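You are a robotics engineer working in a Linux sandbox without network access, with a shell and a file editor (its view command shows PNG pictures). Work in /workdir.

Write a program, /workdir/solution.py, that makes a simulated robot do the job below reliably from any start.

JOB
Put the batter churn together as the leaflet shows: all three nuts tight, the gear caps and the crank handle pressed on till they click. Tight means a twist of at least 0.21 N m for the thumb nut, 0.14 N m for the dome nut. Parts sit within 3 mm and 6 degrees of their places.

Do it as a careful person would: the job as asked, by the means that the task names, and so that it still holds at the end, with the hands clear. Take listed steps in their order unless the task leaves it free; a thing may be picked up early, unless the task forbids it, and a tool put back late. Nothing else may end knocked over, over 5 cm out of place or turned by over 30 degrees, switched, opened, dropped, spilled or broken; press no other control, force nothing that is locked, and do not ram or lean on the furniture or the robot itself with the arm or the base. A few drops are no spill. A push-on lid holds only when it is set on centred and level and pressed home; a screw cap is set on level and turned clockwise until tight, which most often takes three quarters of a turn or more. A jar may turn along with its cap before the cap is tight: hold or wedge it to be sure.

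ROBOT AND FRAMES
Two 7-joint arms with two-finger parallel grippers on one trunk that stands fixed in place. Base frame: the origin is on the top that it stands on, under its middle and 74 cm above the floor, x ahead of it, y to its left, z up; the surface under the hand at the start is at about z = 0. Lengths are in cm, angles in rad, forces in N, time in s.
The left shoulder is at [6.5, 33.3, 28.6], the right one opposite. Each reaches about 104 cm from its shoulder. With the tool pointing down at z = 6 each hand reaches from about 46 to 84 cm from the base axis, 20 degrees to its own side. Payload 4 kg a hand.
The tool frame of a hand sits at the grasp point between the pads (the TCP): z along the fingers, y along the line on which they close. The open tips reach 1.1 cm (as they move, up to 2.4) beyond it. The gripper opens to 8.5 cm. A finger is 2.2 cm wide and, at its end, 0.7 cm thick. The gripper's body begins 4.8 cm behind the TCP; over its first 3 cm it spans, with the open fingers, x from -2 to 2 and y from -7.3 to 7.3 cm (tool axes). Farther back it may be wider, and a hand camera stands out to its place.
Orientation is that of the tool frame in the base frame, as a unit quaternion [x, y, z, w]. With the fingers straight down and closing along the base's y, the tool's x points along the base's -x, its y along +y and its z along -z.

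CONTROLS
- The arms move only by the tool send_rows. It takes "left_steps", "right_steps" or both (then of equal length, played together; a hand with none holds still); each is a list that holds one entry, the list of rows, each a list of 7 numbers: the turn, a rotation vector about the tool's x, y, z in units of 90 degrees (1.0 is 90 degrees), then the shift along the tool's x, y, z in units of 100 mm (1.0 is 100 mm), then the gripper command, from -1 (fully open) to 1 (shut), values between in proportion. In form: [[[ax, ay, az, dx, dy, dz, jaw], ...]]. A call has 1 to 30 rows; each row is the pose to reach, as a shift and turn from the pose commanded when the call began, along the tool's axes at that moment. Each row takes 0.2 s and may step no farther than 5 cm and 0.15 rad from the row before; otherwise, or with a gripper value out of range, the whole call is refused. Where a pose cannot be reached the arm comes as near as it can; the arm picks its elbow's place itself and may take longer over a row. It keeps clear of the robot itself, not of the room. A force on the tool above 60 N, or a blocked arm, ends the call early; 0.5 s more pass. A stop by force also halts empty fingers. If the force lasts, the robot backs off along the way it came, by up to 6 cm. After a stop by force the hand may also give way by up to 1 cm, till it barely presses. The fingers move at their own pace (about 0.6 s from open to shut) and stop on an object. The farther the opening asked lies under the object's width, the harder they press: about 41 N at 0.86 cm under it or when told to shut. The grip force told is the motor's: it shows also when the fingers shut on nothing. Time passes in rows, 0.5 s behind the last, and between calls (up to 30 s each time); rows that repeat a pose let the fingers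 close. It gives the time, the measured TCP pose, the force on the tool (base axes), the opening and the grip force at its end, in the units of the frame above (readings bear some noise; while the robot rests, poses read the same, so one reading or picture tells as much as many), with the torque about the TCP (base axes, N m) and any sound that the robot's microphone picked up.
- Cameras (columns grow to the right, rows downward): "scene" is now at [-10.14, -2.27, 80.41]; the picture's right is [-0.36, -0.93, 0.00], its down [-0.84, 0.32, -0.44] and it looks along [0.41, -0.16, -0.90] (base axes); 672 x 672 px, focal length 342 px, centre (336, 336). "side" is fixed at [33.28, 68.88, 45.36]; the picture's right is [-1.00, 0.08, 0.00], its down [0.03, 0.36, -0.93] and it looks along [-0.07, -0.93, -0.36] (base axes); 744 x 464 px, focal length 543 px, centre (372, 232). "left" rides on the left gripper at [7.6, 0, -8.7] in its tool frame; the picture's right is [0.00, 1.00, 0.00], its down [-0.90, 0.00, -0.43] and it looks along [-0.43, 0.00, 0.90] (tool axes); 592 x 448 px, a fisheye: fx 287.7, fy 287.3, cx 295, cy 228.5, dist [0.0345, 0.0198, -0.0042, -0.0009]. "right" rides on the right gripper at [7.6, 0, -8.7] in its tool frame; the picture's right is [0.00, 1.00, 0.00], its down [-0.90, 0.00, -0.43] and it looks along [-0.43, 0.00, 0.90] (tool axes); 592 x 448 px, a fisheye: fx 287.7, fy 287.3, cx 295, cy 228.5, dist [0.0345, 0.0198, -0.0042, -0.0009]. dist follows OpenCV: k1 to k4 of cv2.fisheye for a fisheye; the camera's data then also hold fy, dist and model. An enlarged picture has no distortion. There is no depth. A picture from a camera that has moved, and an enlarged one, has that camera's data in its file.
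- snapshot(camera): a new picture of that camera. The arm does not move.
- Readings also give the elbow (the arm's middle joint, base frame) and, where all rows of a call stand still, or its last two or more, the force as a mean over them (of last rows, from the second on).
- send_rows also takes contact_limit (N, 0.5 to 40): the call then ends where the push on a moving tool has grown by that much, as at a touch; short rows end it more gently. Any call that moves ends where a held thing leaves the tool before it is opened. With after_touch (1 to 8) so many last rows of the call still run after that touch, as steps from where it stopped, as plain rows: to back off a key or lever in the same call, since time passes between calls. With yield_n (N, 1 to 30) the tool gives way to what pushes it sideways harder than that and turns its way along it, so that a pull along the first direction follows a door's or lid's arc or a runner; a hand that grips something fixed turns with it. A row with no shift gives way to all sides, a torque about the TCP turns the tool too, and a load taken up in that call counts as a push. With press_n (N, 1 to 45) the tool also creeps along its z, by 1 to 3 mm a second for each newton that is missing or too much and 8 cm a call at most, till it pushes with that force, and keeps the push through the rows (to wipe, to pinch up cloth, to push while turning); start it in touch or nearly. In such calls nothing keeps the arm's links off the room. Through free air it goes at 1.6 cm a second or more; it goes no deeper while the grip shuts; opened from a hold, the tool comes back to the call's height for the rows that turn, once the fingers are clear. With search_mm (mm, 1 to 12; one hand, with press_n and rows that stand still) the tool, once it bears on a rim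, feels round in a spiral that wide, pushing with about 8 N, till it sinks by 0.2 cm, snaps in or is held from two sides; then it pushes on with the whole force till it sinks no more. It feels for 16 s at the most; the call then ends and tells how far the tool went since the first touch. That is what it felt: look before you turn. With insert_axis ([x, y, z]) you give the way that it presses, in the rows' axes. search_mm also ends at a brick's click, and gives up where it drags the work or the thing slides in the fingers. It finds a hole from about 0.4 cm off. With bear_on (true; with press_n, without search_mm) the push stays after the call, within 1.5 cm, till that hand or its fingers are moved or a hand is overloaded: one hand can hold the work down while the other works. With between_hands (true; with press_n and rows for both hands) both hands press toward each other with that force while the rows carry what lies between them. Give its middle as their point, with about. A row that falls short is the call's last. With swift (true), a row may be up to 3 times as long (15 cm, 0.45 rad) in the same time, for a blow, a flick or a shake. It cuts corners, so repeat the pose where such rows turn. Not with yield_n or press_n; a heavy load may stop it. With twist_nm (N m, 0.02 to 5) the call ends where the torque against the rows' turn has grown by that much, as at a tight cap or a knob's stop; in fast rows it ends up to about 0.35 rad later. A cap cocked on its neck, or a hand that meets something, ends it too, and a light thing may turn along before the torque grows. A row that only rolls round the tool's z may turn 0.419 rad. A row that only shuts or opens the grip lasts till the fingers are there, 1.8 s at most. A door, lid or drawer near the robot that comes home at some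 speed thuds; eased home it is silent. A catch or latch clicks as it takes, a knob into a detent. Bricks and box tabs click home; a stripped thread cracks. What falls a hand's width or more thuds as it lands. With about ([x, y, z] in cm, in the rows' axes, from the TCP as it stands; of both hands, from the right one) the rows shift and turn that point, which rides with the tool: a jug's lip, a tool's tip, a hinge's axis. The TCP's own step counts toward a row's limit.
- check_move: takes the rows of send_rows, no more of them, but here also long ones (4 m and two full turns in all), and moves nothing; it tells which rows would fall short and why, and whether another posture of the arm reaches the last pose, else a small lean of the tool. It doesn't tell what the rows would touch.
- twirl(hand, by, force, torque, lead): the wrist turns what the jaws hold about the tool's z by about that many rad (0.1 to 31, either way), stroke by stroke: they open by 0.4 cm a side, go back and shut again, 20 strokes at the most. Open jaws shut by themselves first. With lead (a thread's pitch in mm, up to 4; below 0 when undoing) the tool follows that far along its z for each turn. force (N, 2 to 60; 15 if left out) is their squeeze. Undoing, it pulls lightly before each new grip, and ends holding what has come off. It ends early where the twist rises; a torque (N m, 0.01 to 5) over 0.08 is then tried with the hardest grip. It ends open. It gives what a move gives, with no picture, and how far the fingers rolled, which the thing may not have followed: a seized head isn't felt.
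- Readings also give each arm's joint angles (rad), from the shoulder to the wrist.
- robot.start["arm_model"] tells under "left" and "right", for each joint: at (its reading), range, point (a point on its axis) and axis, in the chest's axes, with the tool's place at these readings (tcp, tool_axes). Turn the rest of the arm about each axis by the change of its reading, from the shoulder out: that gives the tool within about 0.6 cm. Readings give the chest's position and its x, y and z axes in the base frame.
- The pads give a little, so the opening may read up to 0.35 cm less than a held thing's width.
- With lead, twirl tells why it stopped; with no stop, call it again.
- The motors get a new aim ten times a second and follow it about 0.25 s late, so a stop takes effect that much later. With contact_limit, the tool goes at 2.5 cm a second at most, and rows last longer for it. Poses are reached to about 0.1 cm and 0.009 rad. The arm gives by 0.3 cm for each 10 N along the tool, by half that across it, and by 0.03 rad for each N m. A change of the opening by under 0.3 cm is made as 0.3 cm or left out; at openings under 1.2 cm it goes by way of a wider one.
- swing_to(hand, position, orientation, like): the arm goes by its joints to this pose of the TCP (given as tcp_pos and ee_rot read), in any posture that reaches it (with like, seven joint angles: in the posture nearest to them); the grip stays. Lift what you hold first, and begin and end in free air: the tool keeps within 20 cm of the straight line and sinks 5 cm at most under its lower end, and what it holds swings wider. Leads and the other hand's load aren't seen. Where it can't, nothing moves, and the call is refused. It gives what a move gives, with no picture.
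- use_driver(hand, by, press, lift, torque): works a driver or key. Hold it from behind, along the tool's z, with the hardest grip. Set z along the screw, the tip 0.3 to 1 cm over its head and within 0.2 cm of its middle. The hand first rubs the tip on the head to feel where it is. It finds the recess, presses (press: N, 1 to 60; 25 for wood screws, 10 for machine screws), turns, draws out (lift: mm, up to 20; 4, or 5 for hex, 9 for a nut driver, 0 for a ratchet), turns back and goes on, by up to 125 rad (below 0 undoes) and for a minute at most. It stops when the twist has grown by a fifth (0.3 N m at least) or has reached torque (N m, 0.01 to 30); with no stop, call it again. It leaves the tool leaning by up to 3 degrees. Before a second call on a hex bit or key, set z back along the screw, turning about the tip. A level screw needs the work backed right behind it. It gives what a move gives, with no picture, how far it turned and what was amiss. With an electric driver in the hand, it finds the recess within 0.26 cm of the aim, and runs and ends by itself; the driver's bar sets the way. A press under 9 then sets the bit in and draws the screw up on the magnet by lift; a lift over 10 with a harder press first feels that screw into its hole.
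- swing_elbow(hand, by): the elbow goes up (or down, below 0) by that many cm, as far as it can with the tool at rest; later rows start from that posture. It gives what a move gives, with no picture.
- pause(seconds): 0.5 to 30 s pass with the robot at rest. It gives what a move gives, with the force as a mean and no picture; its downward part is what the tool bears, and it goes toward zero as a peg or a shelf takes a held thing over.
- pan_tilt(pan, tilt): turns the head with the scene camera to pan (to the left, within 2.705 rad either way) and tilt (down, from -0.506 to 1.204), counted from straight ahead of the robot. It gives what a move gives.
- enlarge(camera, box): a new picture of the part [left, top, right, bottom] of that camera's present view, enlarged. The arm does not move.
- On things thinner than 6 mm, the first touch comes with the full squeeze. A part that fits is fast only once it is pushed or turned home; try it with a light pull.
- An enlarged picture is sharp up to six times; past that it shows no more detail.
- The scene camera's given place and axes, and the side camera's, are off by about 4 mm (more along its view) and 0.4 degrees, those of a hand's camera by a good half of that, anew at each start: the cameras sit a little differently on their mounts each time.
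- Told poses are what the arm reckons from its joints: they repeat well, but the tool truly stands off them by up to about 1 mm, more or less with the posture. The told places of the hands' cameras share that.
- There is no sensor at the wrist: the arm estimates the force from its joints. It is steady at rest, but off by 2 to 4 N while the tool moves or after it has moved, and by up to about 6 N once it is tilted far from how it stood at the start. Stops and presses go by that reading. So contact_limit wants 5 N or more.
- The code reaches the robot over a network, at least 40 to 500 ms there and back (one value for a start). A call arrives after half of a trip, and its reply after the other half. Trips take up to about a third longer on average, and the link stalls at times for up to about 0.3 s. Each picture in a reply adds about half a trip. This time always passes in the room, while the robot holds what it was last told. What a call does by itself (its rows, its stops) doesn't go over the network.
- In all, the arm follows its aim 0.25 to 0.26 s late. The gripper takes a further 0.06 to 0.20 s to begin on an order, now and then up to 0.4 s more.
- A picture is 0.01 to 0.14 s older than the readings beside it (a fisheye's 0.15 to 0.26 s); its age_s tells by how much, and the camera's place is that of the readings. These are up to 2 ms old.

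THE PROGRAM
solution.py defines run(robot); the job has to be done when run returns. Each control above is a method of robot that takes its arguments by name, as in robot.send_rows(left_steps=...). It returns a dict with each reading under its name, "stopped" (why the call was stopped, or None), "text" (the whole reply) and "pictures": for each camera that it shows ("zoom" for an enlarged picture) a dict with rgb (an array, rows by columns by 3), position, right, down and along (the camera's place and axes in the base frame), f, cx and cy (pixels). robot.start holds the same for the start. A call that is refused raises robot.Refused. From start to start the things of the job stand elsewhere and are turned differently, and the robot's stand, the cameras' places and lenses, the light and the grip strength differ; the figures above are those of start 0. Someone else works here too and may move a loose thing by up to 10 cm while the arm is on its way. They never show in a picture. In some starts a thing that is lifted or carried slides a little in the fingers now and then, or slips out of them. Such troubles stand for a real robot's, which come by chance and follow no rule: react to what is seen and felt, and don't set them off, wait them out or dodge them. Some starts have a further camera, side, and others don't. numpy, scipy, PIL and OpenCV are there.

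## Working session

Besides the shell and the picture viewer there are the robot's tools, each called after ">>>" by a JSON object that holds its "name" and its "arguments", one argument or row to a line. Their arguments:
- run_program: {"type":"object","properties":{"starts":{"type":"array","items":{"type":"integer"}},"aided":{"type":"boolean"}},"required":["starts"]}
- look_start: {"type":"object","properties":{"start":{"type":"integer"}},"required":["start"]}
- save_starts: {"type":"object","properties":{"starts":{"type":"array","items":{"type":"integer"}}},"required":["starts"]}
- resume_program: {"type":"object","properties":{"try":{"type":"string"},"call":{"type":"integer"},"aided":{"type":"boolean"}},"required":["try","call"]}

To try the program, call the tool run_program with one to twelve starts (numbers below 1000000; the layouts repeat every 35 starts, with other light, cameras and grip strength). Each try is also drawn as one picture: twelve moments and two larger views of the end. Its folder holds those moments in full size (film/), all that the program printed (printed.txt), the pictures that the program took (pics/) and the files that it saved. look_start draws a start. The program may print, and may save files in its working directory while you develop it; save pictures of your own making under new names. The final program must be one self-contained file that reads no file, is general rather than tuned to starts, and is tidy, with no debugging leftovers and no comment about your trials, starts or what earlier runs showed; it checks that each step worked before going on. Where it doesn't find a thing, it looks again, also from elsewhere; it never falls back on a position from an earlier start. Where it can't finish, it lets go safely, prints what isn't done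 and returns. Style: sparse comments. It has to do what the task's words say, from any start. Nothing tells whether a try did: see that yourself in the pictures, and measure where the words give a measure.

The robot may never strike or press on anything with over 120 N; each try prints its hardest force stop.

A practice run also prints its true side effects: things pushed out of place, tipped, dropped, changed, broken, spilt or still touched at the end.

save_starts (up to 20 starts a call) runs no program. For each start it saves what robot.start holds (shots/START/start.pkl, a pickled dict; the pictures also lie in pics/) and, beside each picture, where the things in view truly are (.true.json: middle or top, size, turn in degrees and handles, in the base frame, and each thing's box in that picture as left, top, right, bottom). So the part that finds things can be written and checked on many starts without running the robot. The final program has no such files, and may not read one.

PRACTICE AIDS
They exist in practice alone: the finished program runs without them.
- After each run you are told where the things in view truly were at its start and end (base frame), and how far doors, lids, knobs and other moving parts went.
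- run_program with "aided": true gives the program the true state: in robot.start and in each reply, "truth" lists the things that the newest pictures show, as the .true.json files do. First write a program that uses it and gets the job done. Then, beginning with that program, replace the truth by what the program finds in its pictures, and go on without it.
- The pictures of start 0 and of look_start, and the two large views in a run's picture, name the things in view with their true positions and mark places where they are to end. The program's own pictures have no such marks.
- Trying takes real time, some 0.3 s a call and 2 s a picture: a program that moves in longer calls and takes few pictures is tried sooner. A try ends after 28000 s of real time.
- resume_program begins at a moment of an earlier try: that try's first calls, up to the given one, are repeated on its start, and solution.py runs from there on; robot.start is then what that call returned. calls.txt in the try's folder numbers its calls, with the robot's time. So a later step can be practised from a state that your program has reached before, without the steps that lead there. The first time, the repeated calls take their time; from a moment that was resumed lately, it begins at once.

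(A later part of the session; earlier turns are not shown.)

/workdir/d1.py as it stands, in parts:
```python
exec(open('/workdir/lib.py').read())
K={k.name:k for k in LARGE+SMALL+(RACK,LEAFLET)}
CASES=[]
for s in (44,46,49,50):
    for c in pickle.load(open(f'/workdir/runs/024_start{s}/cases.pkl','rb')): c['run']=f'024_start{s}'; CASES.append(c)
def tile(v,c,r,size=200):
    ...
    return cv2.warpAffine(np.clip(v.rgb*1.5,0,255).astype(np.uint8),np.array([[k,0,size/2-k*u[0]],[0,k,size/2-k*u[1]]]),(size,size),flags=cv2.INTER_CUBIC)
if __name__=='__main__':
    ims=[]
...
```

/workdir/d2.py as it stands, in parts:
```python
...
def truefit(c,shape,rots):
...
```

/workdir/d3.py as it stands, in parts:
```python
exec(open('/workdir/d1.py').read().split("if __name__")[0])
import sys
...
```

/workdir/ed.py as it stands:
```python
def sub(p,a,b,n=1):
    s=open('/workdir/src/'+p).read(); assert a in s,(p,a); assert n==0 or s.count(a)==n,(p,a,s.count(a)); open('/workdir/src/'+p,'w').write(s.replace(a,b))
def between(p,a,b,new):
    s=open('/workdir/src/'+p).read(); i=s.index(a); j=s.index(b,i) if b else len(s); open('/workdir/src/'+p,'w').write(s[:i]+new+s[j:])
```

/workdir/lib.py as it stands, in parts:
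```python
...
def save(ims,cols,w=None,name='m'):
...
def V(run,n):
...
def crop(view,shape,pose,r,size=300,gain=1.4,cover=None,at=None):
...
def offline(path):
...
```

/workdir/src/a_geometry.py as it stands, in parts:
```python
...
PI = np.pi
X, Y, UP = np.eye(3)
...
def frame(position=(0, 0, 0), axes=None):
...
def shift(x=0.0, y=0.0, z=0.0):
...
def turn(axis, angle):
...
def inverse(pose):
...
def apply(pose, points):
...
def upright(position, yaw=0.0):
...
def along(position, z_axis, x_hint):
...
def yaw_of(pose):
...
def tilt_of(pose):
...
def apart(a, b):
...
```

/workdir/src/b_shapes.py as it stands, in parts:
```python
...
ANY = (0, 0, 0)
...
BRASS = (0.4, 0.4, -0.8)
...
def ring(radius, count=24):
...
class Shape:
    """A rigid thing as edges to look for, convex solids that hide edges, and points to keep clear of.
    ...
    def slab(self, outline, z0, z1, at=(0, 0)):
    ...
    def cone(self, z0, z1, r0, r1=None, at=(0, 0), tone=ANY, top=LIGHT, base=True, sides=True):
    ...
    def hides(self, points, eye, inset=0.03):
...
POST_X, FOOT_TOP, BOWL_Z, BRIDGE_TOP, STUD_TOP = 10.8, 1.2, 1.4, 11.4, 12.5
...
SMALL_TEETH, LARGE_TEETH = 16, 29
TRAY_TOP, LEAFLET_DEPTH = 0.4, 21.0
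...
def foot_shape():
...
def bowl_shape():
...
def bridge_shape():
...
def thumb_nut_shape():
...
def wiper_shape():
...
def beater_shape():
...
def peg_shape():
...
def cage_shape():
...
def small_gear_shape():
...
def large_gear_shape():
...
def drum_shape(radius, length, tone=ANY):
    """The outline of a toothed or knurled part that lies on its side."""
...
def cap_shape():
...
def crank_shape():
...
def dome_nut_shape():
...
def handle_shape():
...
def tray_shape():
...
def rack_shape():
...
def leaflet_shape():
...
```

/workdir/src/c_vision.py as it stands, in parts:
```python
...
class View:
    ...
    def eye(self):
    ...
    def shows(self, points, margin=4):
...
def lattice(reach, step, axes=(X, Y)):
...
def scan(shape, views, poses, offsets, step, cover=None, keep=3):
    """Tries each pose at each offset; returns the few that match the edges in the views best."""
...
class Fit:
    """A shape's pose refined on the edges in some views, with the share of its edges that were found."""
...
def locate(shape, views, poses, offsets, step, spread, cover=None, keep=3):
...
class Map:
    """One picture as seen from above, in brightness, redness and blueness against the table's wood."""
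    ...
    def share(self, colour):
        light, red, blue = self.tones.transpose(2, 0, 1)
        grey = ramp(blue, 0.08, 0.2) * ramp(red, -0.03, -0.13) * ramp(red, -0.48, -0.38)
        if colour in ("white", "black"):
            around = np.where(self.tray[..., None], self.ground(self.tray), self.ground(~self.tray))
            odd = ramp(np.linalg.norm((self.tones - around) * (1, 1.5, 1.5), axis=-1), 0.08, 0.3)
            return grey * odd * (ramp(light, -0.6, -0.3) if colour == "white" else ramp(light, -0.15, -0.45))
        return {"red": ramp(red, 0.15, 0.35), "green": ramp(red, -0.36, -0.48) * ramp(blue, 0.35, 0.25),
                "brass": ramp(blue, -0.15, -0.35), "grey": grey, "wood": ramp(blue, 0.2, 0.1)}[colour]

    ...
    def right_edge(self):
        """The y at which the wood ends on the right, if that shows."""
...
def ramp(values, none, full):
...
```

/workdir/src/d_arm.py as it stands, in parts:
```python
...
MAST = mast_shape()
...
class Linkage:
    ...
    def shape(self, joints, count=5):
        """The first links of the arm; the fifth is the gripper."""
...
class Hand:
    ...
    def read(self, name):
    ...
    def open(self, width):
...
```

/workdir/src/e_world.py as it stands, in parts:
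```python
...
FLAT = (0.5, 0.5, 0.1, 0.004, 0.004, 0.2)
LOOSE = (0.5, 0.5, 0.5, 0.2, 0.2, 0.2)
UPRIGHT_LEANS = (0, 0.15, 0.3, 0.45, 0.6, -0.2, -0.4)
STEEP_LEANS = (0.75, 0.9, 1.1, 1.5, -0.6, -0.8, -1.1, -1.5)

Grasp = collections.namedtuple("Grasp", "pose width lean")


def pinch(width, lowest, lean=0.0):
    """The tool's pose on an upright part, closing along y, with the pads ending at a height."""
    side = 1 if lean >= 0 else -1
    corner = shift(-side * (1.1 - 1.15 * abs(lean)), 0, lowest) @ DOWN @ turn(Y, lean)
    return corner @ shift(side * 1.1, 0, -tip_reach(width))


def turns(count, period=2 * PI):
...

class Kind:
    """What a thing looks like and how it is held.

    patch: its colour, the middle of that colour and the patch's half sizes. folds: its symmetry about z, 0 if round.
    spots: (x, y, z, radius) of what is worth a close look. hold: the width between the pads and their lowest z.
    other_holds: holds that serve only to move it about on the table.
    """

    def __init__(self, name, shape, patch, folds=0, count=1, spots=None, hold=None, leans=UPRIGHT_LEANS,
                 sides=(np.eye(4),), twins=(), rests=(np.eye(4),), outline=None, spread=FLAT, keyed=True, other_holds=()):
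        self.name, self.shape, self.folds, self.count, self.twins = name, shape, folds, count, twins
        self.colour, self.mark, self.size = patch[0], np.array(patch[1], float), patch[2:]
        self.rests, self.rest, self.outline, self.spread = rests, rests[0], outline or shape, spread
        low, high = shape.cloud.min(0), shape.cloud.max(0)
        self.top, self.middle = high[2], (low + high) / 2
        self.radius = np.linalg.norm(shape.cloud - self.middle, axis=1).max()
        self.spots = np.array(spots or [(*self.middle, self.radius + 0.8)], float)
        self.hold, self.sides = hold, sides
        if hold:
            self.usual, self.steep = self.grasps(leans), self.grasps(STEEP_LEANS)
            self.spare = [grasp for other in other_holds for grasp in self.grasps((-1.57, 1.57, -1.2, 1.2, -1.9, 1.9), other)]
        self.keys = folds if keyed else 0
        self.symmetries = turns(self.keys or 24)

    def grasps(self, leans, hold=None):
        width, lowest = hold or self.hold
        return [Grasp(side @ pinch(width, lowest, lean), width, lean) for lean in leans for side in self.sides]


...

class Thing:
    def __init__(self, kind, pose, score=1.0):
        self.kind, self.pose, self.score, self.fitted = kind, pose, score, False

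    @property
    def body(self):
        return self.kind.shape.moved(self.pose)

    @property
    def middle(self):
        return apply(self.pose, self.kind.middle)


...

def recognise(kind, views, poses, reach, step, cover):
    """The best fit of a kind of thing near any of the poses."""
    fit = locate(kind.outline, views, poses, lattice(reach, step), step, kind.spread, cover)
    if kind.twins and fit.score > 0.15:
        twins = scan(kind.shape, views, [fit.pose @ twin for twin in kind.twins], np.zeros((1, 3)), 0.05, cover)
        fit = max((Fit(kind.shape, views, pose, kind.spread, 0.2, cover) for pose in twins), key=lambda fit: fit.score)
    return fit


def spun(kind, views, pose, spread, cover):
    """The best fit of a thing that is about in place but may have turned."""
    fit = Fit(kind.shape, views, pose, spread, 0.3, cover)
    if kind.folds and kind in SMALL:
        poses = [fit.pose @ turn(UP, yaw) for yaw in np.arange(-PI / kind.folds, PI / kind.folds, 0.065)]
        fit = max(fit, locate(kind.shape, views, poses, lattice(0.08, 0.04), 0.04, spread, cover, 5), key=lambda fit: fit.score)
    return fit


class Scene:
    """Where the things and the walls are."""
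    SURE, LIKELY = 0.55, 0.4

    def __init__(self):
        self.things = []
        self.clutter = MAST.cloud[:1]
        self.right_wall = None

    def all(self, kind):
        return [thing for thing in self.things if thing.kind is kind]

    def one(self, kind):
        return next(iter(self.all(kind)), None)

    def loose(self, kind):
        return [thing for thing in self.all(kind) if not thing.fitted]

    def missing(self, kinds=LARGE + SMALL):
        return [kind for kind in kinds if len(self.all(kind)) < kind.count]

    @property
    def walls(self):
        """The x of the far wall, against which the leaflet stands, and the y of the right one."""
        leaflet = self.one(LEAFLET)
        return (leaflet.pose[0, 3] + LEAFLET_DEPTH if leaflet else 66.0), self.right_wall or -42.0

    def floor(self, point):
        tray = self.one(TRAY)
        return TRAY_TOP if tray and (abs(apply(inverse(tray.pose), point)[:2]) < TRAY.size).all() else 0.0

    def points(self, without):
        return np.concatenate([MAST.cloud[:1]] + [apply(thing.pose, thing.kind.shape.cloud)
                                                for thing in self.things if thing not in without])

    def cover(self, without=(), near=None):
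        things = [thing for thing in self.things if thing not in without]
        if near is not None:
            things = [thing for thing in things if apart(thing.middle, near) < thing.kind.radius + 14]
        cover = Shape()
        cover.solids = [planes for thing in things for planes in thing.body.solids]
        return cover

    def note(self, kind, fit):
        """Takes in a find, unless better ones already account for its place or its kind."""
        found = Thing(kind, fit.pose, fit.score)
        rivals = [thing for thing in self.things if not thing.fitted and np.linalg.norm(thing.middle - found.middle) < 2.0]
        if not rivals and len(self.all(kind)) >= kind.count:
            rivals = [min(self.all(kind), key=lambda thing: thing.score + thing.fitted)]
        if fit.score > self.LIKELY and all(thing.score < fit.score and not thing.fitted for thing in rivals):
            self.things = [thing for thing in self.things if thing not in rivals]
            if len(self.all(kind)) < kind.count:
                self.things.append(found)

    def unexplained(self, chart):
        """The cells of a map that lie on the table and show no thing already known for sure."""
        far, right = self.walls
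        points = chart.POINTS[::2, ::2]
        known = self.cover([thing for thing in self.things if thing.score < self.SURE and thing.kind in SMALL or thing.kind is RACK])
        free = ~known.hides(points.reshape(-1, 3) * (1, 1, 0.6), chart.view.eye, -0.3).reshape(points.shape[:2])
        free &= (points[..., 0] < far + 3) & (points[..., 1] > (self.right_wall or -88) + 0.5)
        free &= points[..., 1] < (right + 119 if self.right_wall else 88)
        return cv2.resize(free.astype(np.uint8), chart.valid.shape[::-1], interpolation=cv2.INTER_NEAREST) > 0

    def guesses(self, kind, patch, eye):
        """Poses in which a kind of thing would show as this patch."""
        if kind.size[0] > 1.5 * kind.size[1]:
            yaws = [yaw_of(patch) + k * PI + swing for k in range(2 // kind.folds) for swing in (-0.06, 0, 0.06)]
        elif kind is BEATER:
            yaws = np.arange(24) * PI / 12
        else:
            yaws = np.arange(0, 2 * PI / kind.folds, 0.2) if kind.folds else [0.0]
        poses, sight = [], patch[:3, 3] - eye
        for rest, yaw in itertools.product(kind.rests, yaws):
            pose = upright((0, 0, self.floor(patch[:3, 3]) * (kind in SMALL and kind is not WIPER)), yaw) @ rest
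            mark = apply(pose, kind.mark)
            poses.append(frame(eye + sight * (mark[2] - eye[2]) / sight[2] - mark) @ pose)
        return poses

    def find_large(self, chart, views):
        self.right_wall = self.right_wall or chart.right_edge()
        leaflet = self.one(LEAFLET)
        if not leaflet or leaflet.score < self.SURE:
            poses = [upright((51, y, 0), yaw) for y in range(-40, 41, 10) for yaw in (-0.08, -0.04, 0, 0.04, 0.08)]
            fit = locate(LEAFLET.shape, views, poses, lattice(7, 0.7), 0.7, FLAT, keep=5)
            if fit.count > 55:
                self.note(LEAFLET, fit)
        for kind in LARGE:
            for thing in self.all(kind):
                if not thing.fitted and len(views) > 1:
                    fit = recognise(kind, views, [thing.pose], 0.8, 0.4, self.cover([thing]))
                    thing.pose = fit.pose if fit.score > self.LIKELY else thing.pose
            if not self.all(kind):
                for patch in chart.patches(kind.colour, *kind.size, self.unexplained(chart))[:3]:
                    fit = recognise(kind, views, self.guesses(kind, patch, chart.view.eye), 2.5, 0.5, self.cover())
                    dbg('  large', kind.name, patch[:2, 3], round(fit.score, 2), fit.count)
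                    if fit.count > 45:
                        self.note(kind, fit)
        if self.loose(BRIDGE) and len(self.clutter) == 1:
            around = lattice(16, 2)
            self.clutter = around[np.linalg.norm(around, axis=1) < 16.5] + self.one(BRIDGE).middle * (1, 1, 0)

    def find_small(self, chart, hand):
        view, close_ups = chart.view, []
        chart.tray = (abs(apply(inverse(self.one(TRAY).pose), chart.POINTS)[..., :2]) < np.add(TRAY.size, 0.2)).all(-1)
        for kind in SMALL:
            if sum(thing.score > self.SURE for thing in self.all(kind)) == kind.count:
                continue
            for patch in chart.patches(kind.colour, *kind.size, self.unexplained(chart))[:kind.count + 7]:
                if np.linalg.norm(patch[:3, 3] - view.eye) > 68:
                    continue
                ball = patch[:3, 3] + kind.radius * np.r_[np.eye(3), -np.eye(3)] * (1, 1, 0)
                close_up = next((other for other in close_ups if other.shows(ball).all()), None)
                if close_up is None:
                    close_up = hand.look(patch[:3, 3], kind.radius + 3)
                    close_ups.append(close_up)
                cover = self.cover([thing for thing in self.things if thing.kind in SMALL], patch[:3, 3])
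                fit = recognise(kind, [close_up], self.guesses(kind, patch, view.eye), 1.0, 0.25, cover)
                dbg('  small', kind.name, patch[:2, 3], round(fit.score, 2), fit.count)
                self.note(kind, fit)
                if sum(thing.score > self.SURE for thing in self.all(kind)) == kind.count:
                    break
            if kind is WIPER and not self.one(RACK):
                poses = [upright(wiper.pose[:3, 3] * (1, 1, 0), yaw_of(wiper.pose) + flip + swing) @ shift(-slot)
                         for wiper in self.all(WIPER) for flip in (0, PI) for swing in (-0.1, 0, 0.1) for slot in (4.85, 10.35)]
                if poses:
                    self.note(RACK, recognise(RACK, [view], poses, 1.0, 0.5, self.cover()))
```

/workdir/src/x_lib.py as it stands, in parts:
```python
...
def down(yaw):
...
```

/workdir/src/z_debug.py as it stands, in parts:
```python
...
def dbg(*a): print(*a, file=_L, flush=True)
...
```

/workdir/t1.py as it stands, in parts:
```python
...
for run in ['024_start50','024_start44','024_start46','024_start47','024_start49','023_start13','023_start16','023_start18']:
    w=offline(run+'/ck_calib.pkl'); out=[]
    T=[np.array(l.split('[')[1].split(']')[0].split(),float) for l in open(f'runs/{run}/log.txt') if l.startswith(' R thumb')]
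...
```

View /workdir/pics/m.png

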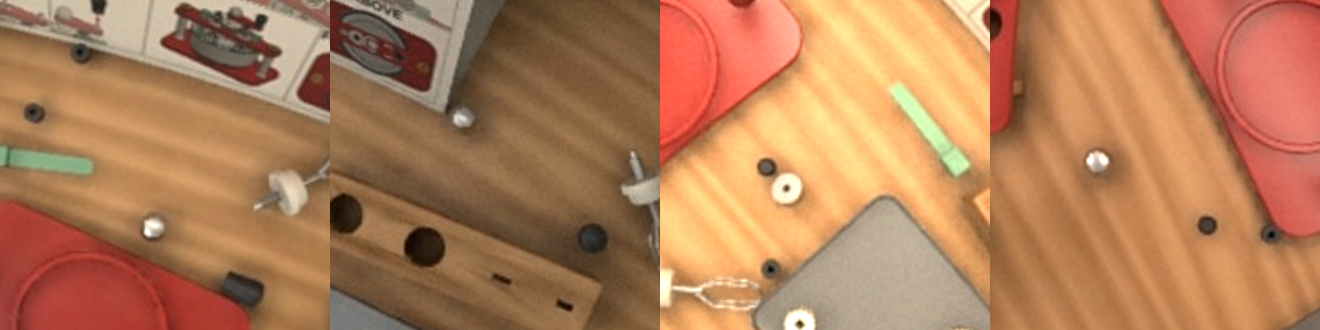

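```bash
cd /workdir; cat > e3.py <<'EOF'
from ed import *
between('e_world.py','Grasp = collections','def pinch','''Grasp = collections.namedtuple("Grasp", "pose width")


''')
between('e_world.py','class Kind:','class Thing:','''def rolls(axis, *angles):
    return [turn(axis, angle) for angle in angles]


class Kind:
    """What a thing looks like and how it is held.

    patch: its colour, the middle of that colour and the patch's half sizes. folds: its symmetry about z, 0 if round.
    spots: (x, y, z, radius) of what is worth a close look. hold: the width between the pads and their lowest z.
    rests: how it is found. falls: how else it may lie, and drum how it looks then. lays: how it may be set down.
    waists: (x, z, width, closing axis) of where it can be gripped lying down.
    """

    def __init__(self, name, shape, patch, folds=0, count=1, spots=None, hold=None, leans=UPRIGHT_LEANS,
                 sides=(np.eye(4),), twins=(), rests=(np.eye(4),), outline=None, spread=FLAT, keyed=True,
                 falls=(), drum=None, lays=(np.eye(4),), waists=()):
        self.name, self.shape, self.folds, self.count, self.twins = name, shape, folds, count, twins
        self.colour, self.mark, self.size = patch[0], np.array(patch[1], float), patch[2:]
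        self.rests, self.outline, self.spread, self.drum = rests, outline or shape, spread, drum
        self.falls, self.lays, self.waists = [self.grounded(fall) for fall in falls], lays, waists
        low, high = shape.cloud.min(0), shape.cloud.max(0)
        self.top, self.middle = high[2], (low + high) / 2
        self.radius = np.linalg.norm(shape.cloud - self.middle, axis=1).max()
        self.spots = np.array(spots or [(*self.middle, self.radius + 0.8)], float)
        self.hold, self.sides = hold, sides
        if hold:
            self.usual, self.steep = self.grasps(leans), self.grasps(STEEP_LEANS)
        self.keys = folds if keyed else 0
        self.symmetries = turns(self.keys or 24)

    def grounded(self, pose):
        return shift(z=-apply(pose, self.shape.cloud)[:, 2].min()) @ pose

    def model(self, pose):
        return self.drum if self.drum and tilt_of(pose) > 0.8 else self.shape

    def levelled(self, pose):
        """The pose with a round part spun so that its y lies level."""
        return pose if self.keys or abs(pose[2, 2]) > 0.95 else along(pose[:3, 3], pose[:3, 2], UP)

    def grasps(self, leans):
        return [Grasp(side @ pinch(*self.hold, lean), self.hold[0]) for lean in leans for side in self.sides]

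    def low_grasps(self, pose):
        """Grasps on the thing lying down, as deep as what it lies on allows."""
        pose, grasps = self.levelled(pose), []
        floor = apply(pose, self.shape.cloud)[:, 2].min()
        for x, z, width, axis in self.waists if tilt_of(pose) > 0.3 else ():
            point = apply(pose, (x, 0, z))
            across = np.cross(UP, pose[:3, 2]) + 0.05 * pose[:3, 1] if axis is None else pose[:3, :3] @ axis
            for way, lean in itertools.product(turns(2), LOW_LEANS if abs(across[2]) < 0.3 else ()):
                tool = upright((*point[:2], 0), np.arctan2(-across[0], across[1])) @ way
                grasps.append(Grasp(inverse(pose) @ tool @ pinch(width, max(floor + 0.17, point[2] - 0.9), lean), width))
        return grasps


def tipped(tilt, height):
    return shift(z=height) @ turn(Y, tilt)


ANY_TILT = rolls(Y, 0.5, 1.05, PI / 2, 2.1, 2.6, PI)
FOOT = Kind("foot", foot_shape(), ("red", (0, 0, 1.2), 13, 7.5), 2, spots=[(x, 0, 11.3, 2.2) for x in (POST_X, -POST_X)])
TRAY = Kind("tray", tray_shape(), ("grey", (0, 0, 0.4), 14.5, 8.3), 2)
RACK = Kind("rack", rack_shape(), ("wood", (0, 0, 4), 12, 2.7), 1)
LEAFLET = Kind("leaflet", leaflet_shape(), ("grey", (0, 0, 0), 15, 21), 1)
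BOWL = Kind("bowl", bowl_shape(), ("grey", (0, 0, 5), 8, 7.9), hold=(0.3, 5.2), falls=rolls(Y, 0.15, 0.35),
            sides=[shift(0, 7.82, 6.3) @ turn(X, -0.12) @ shift(z=-6.3)])
BRIDGE = Kind("bridge", bridge_shape(), ("red", (0, 0, 0), 12.5, 2.7), 2, hold=(0.8, 2.4), sides=turns(12, PI),
              spots=[(9.2, 0, 0, 4.2), (-9.2, 0, 0, 4.2), (0, 0, 2.5, 5.5)], spread=LOOSE,
              rests=[shift(z=z) @ turn(X, roll) for z, roll in ((1.2, 0), (3, 0), (3, 0.3), (3, -0.3), (3, 0.55), (3, -0.55))],
              falls=rolls(X, 1.5, -1.5, 2.04, -2.04) + rolls(Y, 0.25, -0.25, 2.68, -2.68),
              lays=rolls(X, 0, 0.5, 0.9) + rolls(Y, 0.6), waists=[(0, 3.3, 0.8, None), (0, -0.6, 5.4, Y)])
THUMB_NUT = Kind("thumb nut", thumb_nut_shape(), ("brass", (0, 0, 0.9), 1.3, 1.3), count=2, hold=(2.76, 0.2),
                 twins=turns(4, PI / 12), falls=ANY_TILT[:3], drum=drum_shape(1.36, 1.2, BRASS), lays=rolls(Y, 0, 0.4),
                 waists=[(0, 0.6, 2.76, None)])
WIPER = Kind("wiper", wiper_shape(), ("green", (0, 0, 1.2), 1.1, 1.1), 2, 2, hold=(1.6, 0.25), rests=[shift(z=8.0)],
             spread=(0.5, 0.5, 0.2, 0.03, 0.03, 0.2), falls=rolls(X, 1.2, 1.48, 1.8) + rolls(Y, 1.54),
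             lays=rolls(X, 1.48) + rolls(Y, 1.54, 0.8) + rolls(X, 0.8), waists=[(0, 1.65, 1.78, X), (0, 1.65, 1.6, Y)])
BEATER = Kind("beater", beater_shape() + peg_shape() + cage_shape(), ("white", (0, 0, -0.1), 1.4, 1.4), 4, 2, hold=(0.7, 1.25),
              leans=(0, -0.25, 0.25, -0.5, -0.65, -0.8, -0.95), twins=turns(9, PI / 2), outline=beater_shape(),
              spread=LOOSE, keyed=False, rests=[tipped(1.52, 1.9), tipped(1.2, 4.4), tipped(0.89, 6.6), tipped(0.1, 9.4)],
              lays=rolls(Y, 1.52, 1.1), waists=[(0, 0.1, 3.8, None), (0, -6.2, 2.45, None)])
SMALL_GEAR = Kind("small gear", small_gear_shape(), ("white", (0, 0, 1.4), 1.2, 1.2), 4, 2, hold=(2.35, 0.3),
                  sides=turns(8, PI / 2), twins=turns(4, PI / 2), falls=ANY_TILT[:3], drum=drum_shape(1.25, 1.8),
                  lays=rolls(Y, 0, 0.35), waists=[(0, 1.0, 2.4, None)])
CAP = Kind("gear cap", cap_shape(), ("black", (0, 0, 0.7), 0.9, 0.9), count=2, hold=(1.6, 0.2), falls=ANY_TILT,
           lays=rolls(Y, 0, 0.35, PI / 2), waists=[(0, 0.55, 1.6, None)])
LARGE_GEAR = Kind("large gear", large_gear_shape(), ("white", (0, 0, 2), 2.1, 2.1), 4, hold=(1.48, 3.5),
                  twins=turns(LARGE_TEETH), falls=rolls(Y, 0.4, PI / 2, 2.0), lays=rolls(Y, 0, 0.5),
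                  drum=drum_shape(2.23, 1.4).cone(1.4, 3.4, 1.25, top=ANY, base=False).slab(ring(0.9, 8), 3.4, 4.5),
                  waists=[(0, 2.6, 2.5, None)])
CRANK = Kind("crank arm", crank_shape(), ("red", (3, 0, 0.8), 3.8, 1.3), 1, hold=(3.0, 0.15), sides=turns(2),
             falls=[turn(Y, 0.11) @ fall for fall in rolls(X, PI / 2, -PI / 2)] + rolls(Y, 0.25, -0.25, 2.96),
             lays=rolls(X, 0, 0.8, -0.8) + rolls(Y, 0.8, -0.8, 1.1, -1.1),
             waists=[(2.5, 0.55, 1.1, UP), (0, 0.55, 3.0, Y), (4, 0.55, 2.35, Y)])
DOME_NUT = Kind("dome nut", dome_nut_shape(), ("white", (0, 0, 1.2), 1.2, 1.2), hold=(2.5, 0.2), falls=ANY_TILT,
                lays=rolls(Y, 0, 0.35, PI / 2), waists=[(0, 0.65, 2.5, None)])
HANDLE = Kind("crank handle", handle_shape(), ("black", (0, 0, 2), 1.3, 1.3), hold=(2.45, 1.2), falls=rolls(Y, 1.0, 1.45, 2.0),
              waists=[(0, 2.5, 2.45, None)])
LARGE = (FOOT, TRAY, BRIDGE, BOWL)
SMALL = (WIPER, CRANK, THUMB_NUT, LARGE_GEAR, SMALL_GEAR, HANDLE, CAP, DOME_NUT, BEATER)
DECKS = {TRAY: TRAY_TOP, FOOT: FOOT_TOP, RACK: 4.0, BRIDGE: 0.0, BOWL: 0.1}


''')
sub('e_world.py','STEEP_LEANS = (0.75, 0.9, 1.1, 1.5, -0.6, -0.8, -1.1, -1.5)\n','STEEP_LEANS = (0.75, 0.9, 1.1, 1.5, -0.6, -0.8, -1.1, -1.5)\nLOW_LEANS = (0, 0.35, -0.35, 0.6, -0.6, 0.8, -0.8, 0.95)\n')
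between('e_world.py','def recognise','def spun','''def recognise(kind, views, poses, reach, step, cover, spread=None):
    """The best fit of a kind of thing near any of the poses."""
    spread = spread or kind.spread
    if kind.model(poses[0]) is kind.drum:
        return locate(kind.drum, views, poses, lattice(reach, step), step, spread, cover)
    fit = locate(kind.outline, views, poses, lattice(reach, step), step, spread, cover)
    if kind.twins and fit.score > 0.15:
        twins = scan(kind.shape, views, [fit.pose @ twin for twin in kind.twins], np.zeros((1, 3)), 0.05, cover)
        fit = max((Fit(kind.shape, views, pose, spread, 0.2, cover) for pose in twins), key=lambda fit: fit.score)
    return fit


def any_way(kind, views, guesses, reach, step, cover, fallen):
    """The best fit of a thing as it rests or, if things have fallen, in whatever way it lies clearly better."""
    fit = recognise(kind, views, guesses(kind.rests), reach, step, cover)
    others = [recognise(kind, views, guesses([fall]), reach, step, cover, LOOSE) for fall in kind.falls if fallen]
    return max([fit] + others, key=lambda other: other.score + 0.06 * (other is fit))


def headings(kind, pose):
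    """The turns about the vertical in which a thing that lies like this looks different."""
    if tilt_of(pose) > 0.05 and pose[2, 2] > -0.999:
        reach = np.linalg.norm(apply(pose, kind.outline.cloud - kind.mark)[:, :2] - pose[:2, 3], axis=1).max()
        return np.linspace(0, 2 * PI, int(np.clip(8 * reach, 16, 60)), endpoint=False)
    return np.arange(0, 2 * PI / kind.folds, 0.2) if kind.folds else [0.0]


''')
between('e_world.py','class Scene:',None,'''class Scene:
    """Where the things and the walls are. A thing with no score is only thought to be where it last was."""
    SURE, LIKELY = 0.55, 0.4

    def __init__(self):
        self.things, self.letdowns, self.upset = [], [], set()
        self.clutter = MAST.cloud[:1]
        self.right_wall = None

    def all(self, kind):
        return [thing for thing in self.things if thing.kind is kind]

    def one(self, kind):
        return next(iter(self.all(kind)), None)

    def loose(self, kind):
        return [thing for thing in self.all(kind) if thing.score and not thing.fitted]

    def lacks(self, kind, score=0.0):
        return sum(thing.score > score for thing in self.all(kind)) < kind.count

    @property
    def walls(self):
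        """The x of the far wall, against which the leaflet stands, and the y of the right one."""
        leaflet = self.one(LEAFLET)
        return (leaflet.pose[0, 3] + LEAFLET_DEPTH if leaflet else 66.0), self.right_wall or -42.0

    def on_table(self, points):
        far, right = self.walls
        x, y = points[..., 0], points[..., 1]
        return (x < far + 3) & (y > (self.right_wall or -88) + 0.5) & (y < (right + 119 if self.right_wall else 88))

    def floor(self, point):
        """The height of what lies under a point."""
        heights = [0.0]
        for thing in self.things:
            if thing.kind in DECKS and tilt_of(thing.pose) < 0.1:
                deck = DECKS[thing.kind] + thing.pose[2, 3] * (thing.fitted or thing.kind is BRIDGE)
                if (abs(apply(inverse(thing.pose), point)[:2]) < thing.kind.size).all() and point[2] > deck - 0.6:
                    heights.append(deck)
        return max(heights)

    def points(self, without):
        return np.concatenate([MAST.cloud[:1]] + [apply(thing.pose, thing.kind.shape.cloud)
                                                for thing in self.things if thing not in without])

    def cover(self, without=(), near=None):
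        things = [thing for thing in self.things if thing.score and thing not in without]
        if near is not None:
            things = [thing for thing in things if apart(thing.middle, near) < thing.kind.radius + 14]
        cover = Shape()
        cover.solids = [planes for thing in things for planes in thing.body.solids]
        return cover

    def note(self, kind, fit):
        """Takes in a find, unless better ones already account for its place or its kind."""
        found = Thing(kind, fit.pose, fit.score)
        found.score *= 0.8 ** sum(thing.kind is kind and apart(thing.middle, found.middle) < 1 for thing in self.letdowns)
        near = 2.0 if kind not in (CAP, HANDLE) else 1.4
        rivals = [thing for thing in self.things if not thing.fitted and (thing.kind in SMALL) == (kind in SMALL)
                  and np.linalg.norm(thing.middle - found.middle) < near]
        if len([thing for thing in self.all(kind) if thing not in rivals]) >= kind.count:
            rivals.append(min(self.all(kind), key=lambda thing: (thing.score + thing.fitted, apart(thing.middle, found.middle))))
        if fit.score > self.LIKELY and all(thing.score < found.score and not thing.fitted for thing in rivals):
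            self.things = [thing for thing in self.things if thing not in rivals] + [found]

    def unexplained(self, chart, bare=(RACK,)):
        """The cells of a map that lie on the table and show no thing known for sure, but for some kinds."""
        points = chart.POINTS[::2, ::2]
        known = self.cover([thing for thing in self.things if thing.score < self.SURE and thing.kind in SMALL or thing.kind in bare])
        free = ~known.hides(points.reshape(-1, 3) * (1, 1, 0.6), chart.view.eye, -0.3).reshape(points.shape[:2])
        free &= self.on_table(points)
        return cv2.resize(free.astype(np.uint8), chart.valid.shape[::-1], interpolation=cv2.INTER_NEAREST) > 0

    def guesses(self, kind, patch, eye, rests):
        """Poses in which a kind of thing would show as this patch."""
        def sighted(z):
            return eye + (patch[:3, 3] - eye) * (z - eye[2]) / (patch[2, 3] - eye[2])

        floors = {self.floor(sighted(z + 0.5)) for z in ((0, 1.2, 4, BRIDGE_TOP) if kind in self.upset else (0,))}
        poses = []
        for rest, floor in itertools.product(rests, floors if kind in SMALL and rests is not WIPER.rests else [0.0]):
            yaws = headings(kind, rest)
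            if kind.size[0] > 1.5 * kind.size[1]:
                yaws = [yaw_of(patch) + k * PI + swing for k in range(2 // kind.folds) for swing in (-0.06, 0, 0.06)]
            for yaw in yaws:
                pose = upright((0, 0, floor), yaw) @ rest
                mark = apply(pose, kind.mark)
                poses.append(frame(sighted(mark[2]) - mark) @ pose)
        return poses

    def identify(self, kind, patch, eye, views, cover):
        reach, step = (1.0, 0.25) if kind in SMALL else (2.5, 0.5)
        return any_way(kind, views, lambda rests: self.guesses(kind, patch, eye, rests), reach, step, cover, kind in self.upset)

    def find_large(self, chart, views):
        self.right_wall = self.right_wall or chart.right_edge()
        if self.lacks(LEAFLET, self.SURE):
            poses = [upright((51, y, 0), yaw) for y in range(-40, 41, 10) for yaw in (-0.08, -0.04, 0, 0.04, 0.08)]
            fit = locate(LEAFLET.shape, views, poses, lattice(7, 0.7), 0.7, FLAT, keep=5)
            if fit.count > 55:
                self.note(LEAFLET, fit)
        for kind in LARGE:
            for thing in self.loose(kind) if len(views) > 1 else ():
                fit = recognise(kind, views, [thing.pose], 0.8, 0.4, self.cover([thing]), LOOSE if kind in self.upset else None)
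                if fit.score > self.LIKELY or kind in self.upset:
                    thing.pose, thing.score = fit.pose, fit.score
            if self.lacks(kind, self.SURE if kind in self.upset else 0):
                cover, bare = self.cover(self.all(kind)), (RACK, kind)
                for patch in chart.patches(kind.colour, *kind.size, self.unexplained(chart, bare))[:3]:
                    fit = self.identify(kind, patch, chart.view.eye, views, cover)
                    dbg('  large', kind.name, patch[:2, 3], round(fit.score, 2), fit.count)
                    if fit.count > 45:
                        self.note(kind, fit)
        if self.loose(BRIDGE) and len(self.clutter) == 1:
            around = lattice(16, 2)
            self.clutter = around[np.linalg.norm(around, axis=1) < 16.5] + self.one(BRIDGE).middle * (1, 1, 0)

    def find_rack(self, view):
        """Finds the rack from a wiper that stands in it, and with it the other wiper."""
        poses = [upright(wiper.pose[:3, 3] * (1, 1, 0), yaw_of(wiper.pose) + flip + swing) @ shift(-slot)
                 for wiper in self.loose(WIPER) for flip in (0, PI) for swing in (-0.1, 0, 0.1) for slot in (4.85, 10.35)]
        poses += [rack.pose for rack in self.all(RACK)]
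        if poses:
            self.note(RACK, recognise(RACK, [view], poses, 1.0, 0.5, self.cover(self.all(RACK))))

    def find_small(self, chart, hand):
        view, close_ups = chart.view, []
        chart.tray = (abs(apply(inverse(self.one(TRAY).pose), chart.POINTS)[..., :2]) < np.add(TRAY.size, 0.2)).all(-1)
        for kind in (WIPER, *SMALL):
            patches = []
            for bare in ((RACK,), (RACK, FOOT, BRIDGE))[:self.lacks(kind, self.SURE) * (1 + (kind in self.upset))]:
                found = chart.patches(kind.colour, *kind.size, self.unexplained(chart, bare))
                patches += [patch for patch in found if np.linalg.norm(patch[:3, 3] - view.eye) < 68
                            and all(apart(patch[:3, 3], other[:3, 3]) > 0.5 for other in patches)][:kind.count + 7]
            for patch in patches:
                ball = patch[:3, 3] + kind.radius * np.r_[np.eye(3), -np.eye(3)] * (1, 1, 0)
                close_up = next((other for other in close_ups if other.shows(ball).all()), None)
                if close_up is None:
                    close_up = hand.look(patch[:3, 3], kind.radius * (1.5 if kind is WIPER in self.upset else 1) + 3)
                    close_ups.append(close_up)
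                cover = self.cover([thing for thing in self.things if thing.kind in SMALL], patch[:3, 3])
                fit = self.identify(kind, patch, view.eye, [close_up], cover)
                dbg('  small', kind.name, patch[:2, 3], round(fit.score, 2), fit.count, round(tilt_of(fit.pose), 2))
                self.note(kind, fit)
                if not self.lacks(kind, self.SURE):
                    break
            if kind is WIPER and self.lacks(RACK):
                self.find_rack(view)
''')
EOF
python e3.py; cat > d4.py <<'EOF'
exec(open('/workdir/d1.py').read().split("if __name__")[0])
import sys,time
from multiprocessing import Pool
class FH:
    def __init__(s,v): s.v=v
    def look(s,p,r): return s.v if s.v.shows(p[None],30)[0] else s.g
def job(a):
    i,j=a; c=CASES[i]; k=K[c['kind']]; t=c['truth']; g,n=c['views'][j]
    if not t or not n: return ''
    w=offline(c['run']+'/ck_calib.pkl'); sc=w.scene; sc.things=[Thing(K[a],p,max(s,.6)) for a,p,s in c['things']]; sc.upset={k}
    g=V(c['run'],g); v=V(c['run'],n); ch=Map(g); t0=time.time(); C=np.array(t['centre'])
    ch.tray=(abs(apply(inverse(sc.one(TRAY).pose),ch.POINTS)[...,:2])<np.add(TRAY.size,0.2)).all(-1)
    ps=ch.patches(k.colour,*k.size,sc.unexplained(ch)); d=[apart(p[:3,3],C) for p in ps]
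    r=next((q for q,x in enumerate(d) if x<max(1.5,min(k.radius,4.5))),None)
    if r is None: return f'{i}.{j} {k.name} {t["tilt"]} NO PATCH'
    f=sc.identify(k,ps[r],g.eye,[v if k in SMALL else g],sc.cover([o for o in sc.things if o.kind in SMALL]))
    e=apply(f.pose,k.middle)-C; tl=np.degrees(tilt_of(f.pose)); bad=abs(tl-t['tilt'])>15 and not(k in(THUMB_NUT,SMALL_GEAR) and abs(180-tl-t['tilt'])<15) or f.score<.45 or np.linalg.norm(e[:2])>.6
    return f'{i}.{j} {k.name} {t["tilt"]}/{tl:.0f} rank {r} s {f.score:.2f} {e} {time.time()-t0:.0f}s'+(' BAD' if bad else '')
with Pool(8) as p: R=[r for r in p.map(job,[(i,j) for i in range(len(CASES)) for j in range(2) if j<len(CASES[i]['views'])]) if r]
print(len(R),'cases'); print('\n'.join(r for r in R if 'BAD' in r or 'NO' in r or len(sys.argv)>1))
EOF
nproc; OMP_NUM_THREADS=1 python d4.py
```

```text
2
84 cases
4.0 crank handle 83/0 rank 0 s 0.36 [-0.21 -0.37  0.68] 9s BAD
4.1 crank handle 83/0 rank 0 s 0.39 [-0.05 -0.36  0.68] 10s BAD
6.0 small gear 90 NO PATCH
6.1 small gear 90 NO PATCH
26.0 gear cap 0 NO PATCH
26.1 gear cap 0 NO PATCH
30.0 small gear 90/69 rank 2 s 0.61 [0.1  0.14 0.25] 11s BAD
37.1 gear cap 0 NO PATCH
39.0 crank handle 83 NO PATCH
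39.1 crank handle 83 NO PATCH
41.0 small gear 0/16 rank 0 s 0.82 [-0.05 -0.17  0.56] 11s BAD
```

```bash
cd /workdir; cat > d5.py <<'EOF'
exec(open('/workdir/d2.py').read().split("if __name__=='__main__':\n    ims=[]\n    for i,rots")[0])
ims=[]
c=CASES[4]; vs,f=truefit(c,HANDLE.shape,[turn(Y,1.45)]); print(f.score); ims+= [crop(v,HANDLE.shape,f.pose,2.3,260) for v in vs[:2]]
for i,j in ((26,0),(37,1),(39,0)):
    c=CASES[i]; k=K[c['kind']]; C=np.array(c['truth']['centre']); g=V(c['run'],c['views'][j][0]); ims.append(tile(g,C,6,260))
    w=offline(c['run']+'/ck_calib.pkl'); sc=w.scene; sc.things=[Thing(K[a],p,max(s,.6)) for a,p,s in c['things']]; ch=Map(g)
    m=np.linalg.norm(ch.POINTS[...,:2]-C[:2],axis=-1)<.7; print(i,C,sc.walls,ch.valid[m].mean(),sc.unexplained(ch)[m].mean(),ch.share('black')[m].mean(),ch.tones[m].mean(0))
save(ims,5)
EOF
python d5.py
```

```text
0.40096542880951347
26 [32.2  3.   0.7] (np.float64(74.20965563291128), np.float64(-48.70000000000037)) 1.0 1.0 0.5122047961429588 [-0.46 -0.13  0.22]
37 [ 22.4 -12.7   0.7] (np.float64(74.36276280458802), np.float64(-64.00000000000023)) 1.0 1.0 0.47303006823748545 [-0.42 -0.11  0.22]
39 [ 53.2 -64.1   1.1] (np.float64(74.36276280458802), np.float64(-64.00000000000023)) 1.0 0.0 1.0 [-0.85 -0.26  0.33]
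```

View /workdir/pics/m.png

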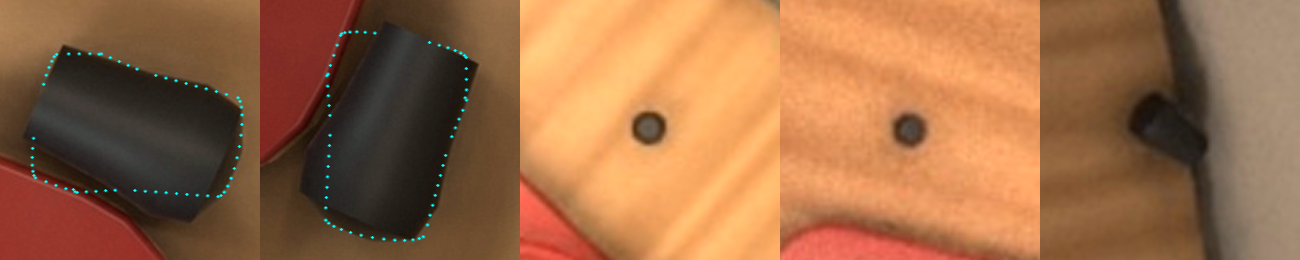

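```bash
cd /workdir; cat > e4.py <<'EOF'
from ed import *
sub('c_vision.py','''            return grey * odd * (ramp(light, -0.6, -0.3) if colour == "white" else ramp(light, -0.15, -0.45))''',
'''            return odd * (grey * ramp(light, -0.6, -0.3) if colour == "white" else np.sqrt(grey) * ramp(light, -0.15, -0.4))''')
EOF
python e4.py; cat > d5.py <<'EOF'
exec(open('/workdir/d1.py').read().split("if __name__")[0])
c=CASES[4]; v=V(c['run'],c['views'][0][1]); k=HANDLE; C=np.array(c['truth']['centre']); poses=[]
for yaw in headings(k,k.falls[1]):
    p=turn(UP,yaw)@k.falls[1]; poses.append(frame(C-apply(p,k.middle))@p)
print(len(poses))
for p in scan(k.shape,[v],poses,lattice(1,.25),.25,keep=10): f=Fit(k.shape,[v],p,LOOSE,.45); print(np.degrees(yaw_of(p)).round(),apply(p,k.middle)-C,round(f.score,2),np.degrees(yaw_of(f.pose)).round(),np.degrees(tilt_of(f.pose)).round(),apply(f.pose,k.middle)-C)
EOF
python d5.py
```

```text
17
85.0 [-0.25  0.25  0.  ] 0.37 84.0 87.0 [-0.28  0.11 -0.08]
64.0 [-0.5   0.25  0.  ] 0.31 62.0 85.0 [-0.53  0.19 -0.15]
85.0 [1. 0. 0.] 0.13 83.0 86.0 [ 0.97  0.06 -0.08]
106.0 [-0.25  0.25  0.  ] 0.46 94.0 79.0 [-0.15  0.17  0.04]
64.0 [ 0.75 -0.25  0.  ] 0.16 64.0 84.0 [ 0.68 -0.19 -0.03]
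42.0 [ 0.25 -0.25  0.  ] 0.2 42.0 83.0 [ 0.27 -0.15 -0.03]
21.0 [ 0.  -0.5  0. ] 0.17 21.0 80.0 [ 0.07 -0.52  0.09]
127.0 [0.  0.5 0. ] 0.17 127.0 84.0 [ 0.11  0.34 -0.07]
148.0 [-0.5 -0.5  0. ] 0.22 136.0 88.0 [-0.82 -0.46 -0.07]
-42.0 [-0.5 -0.5  0. ] 0.21 -42.0 83.0 [-0.53 -0.53  0.02]
```

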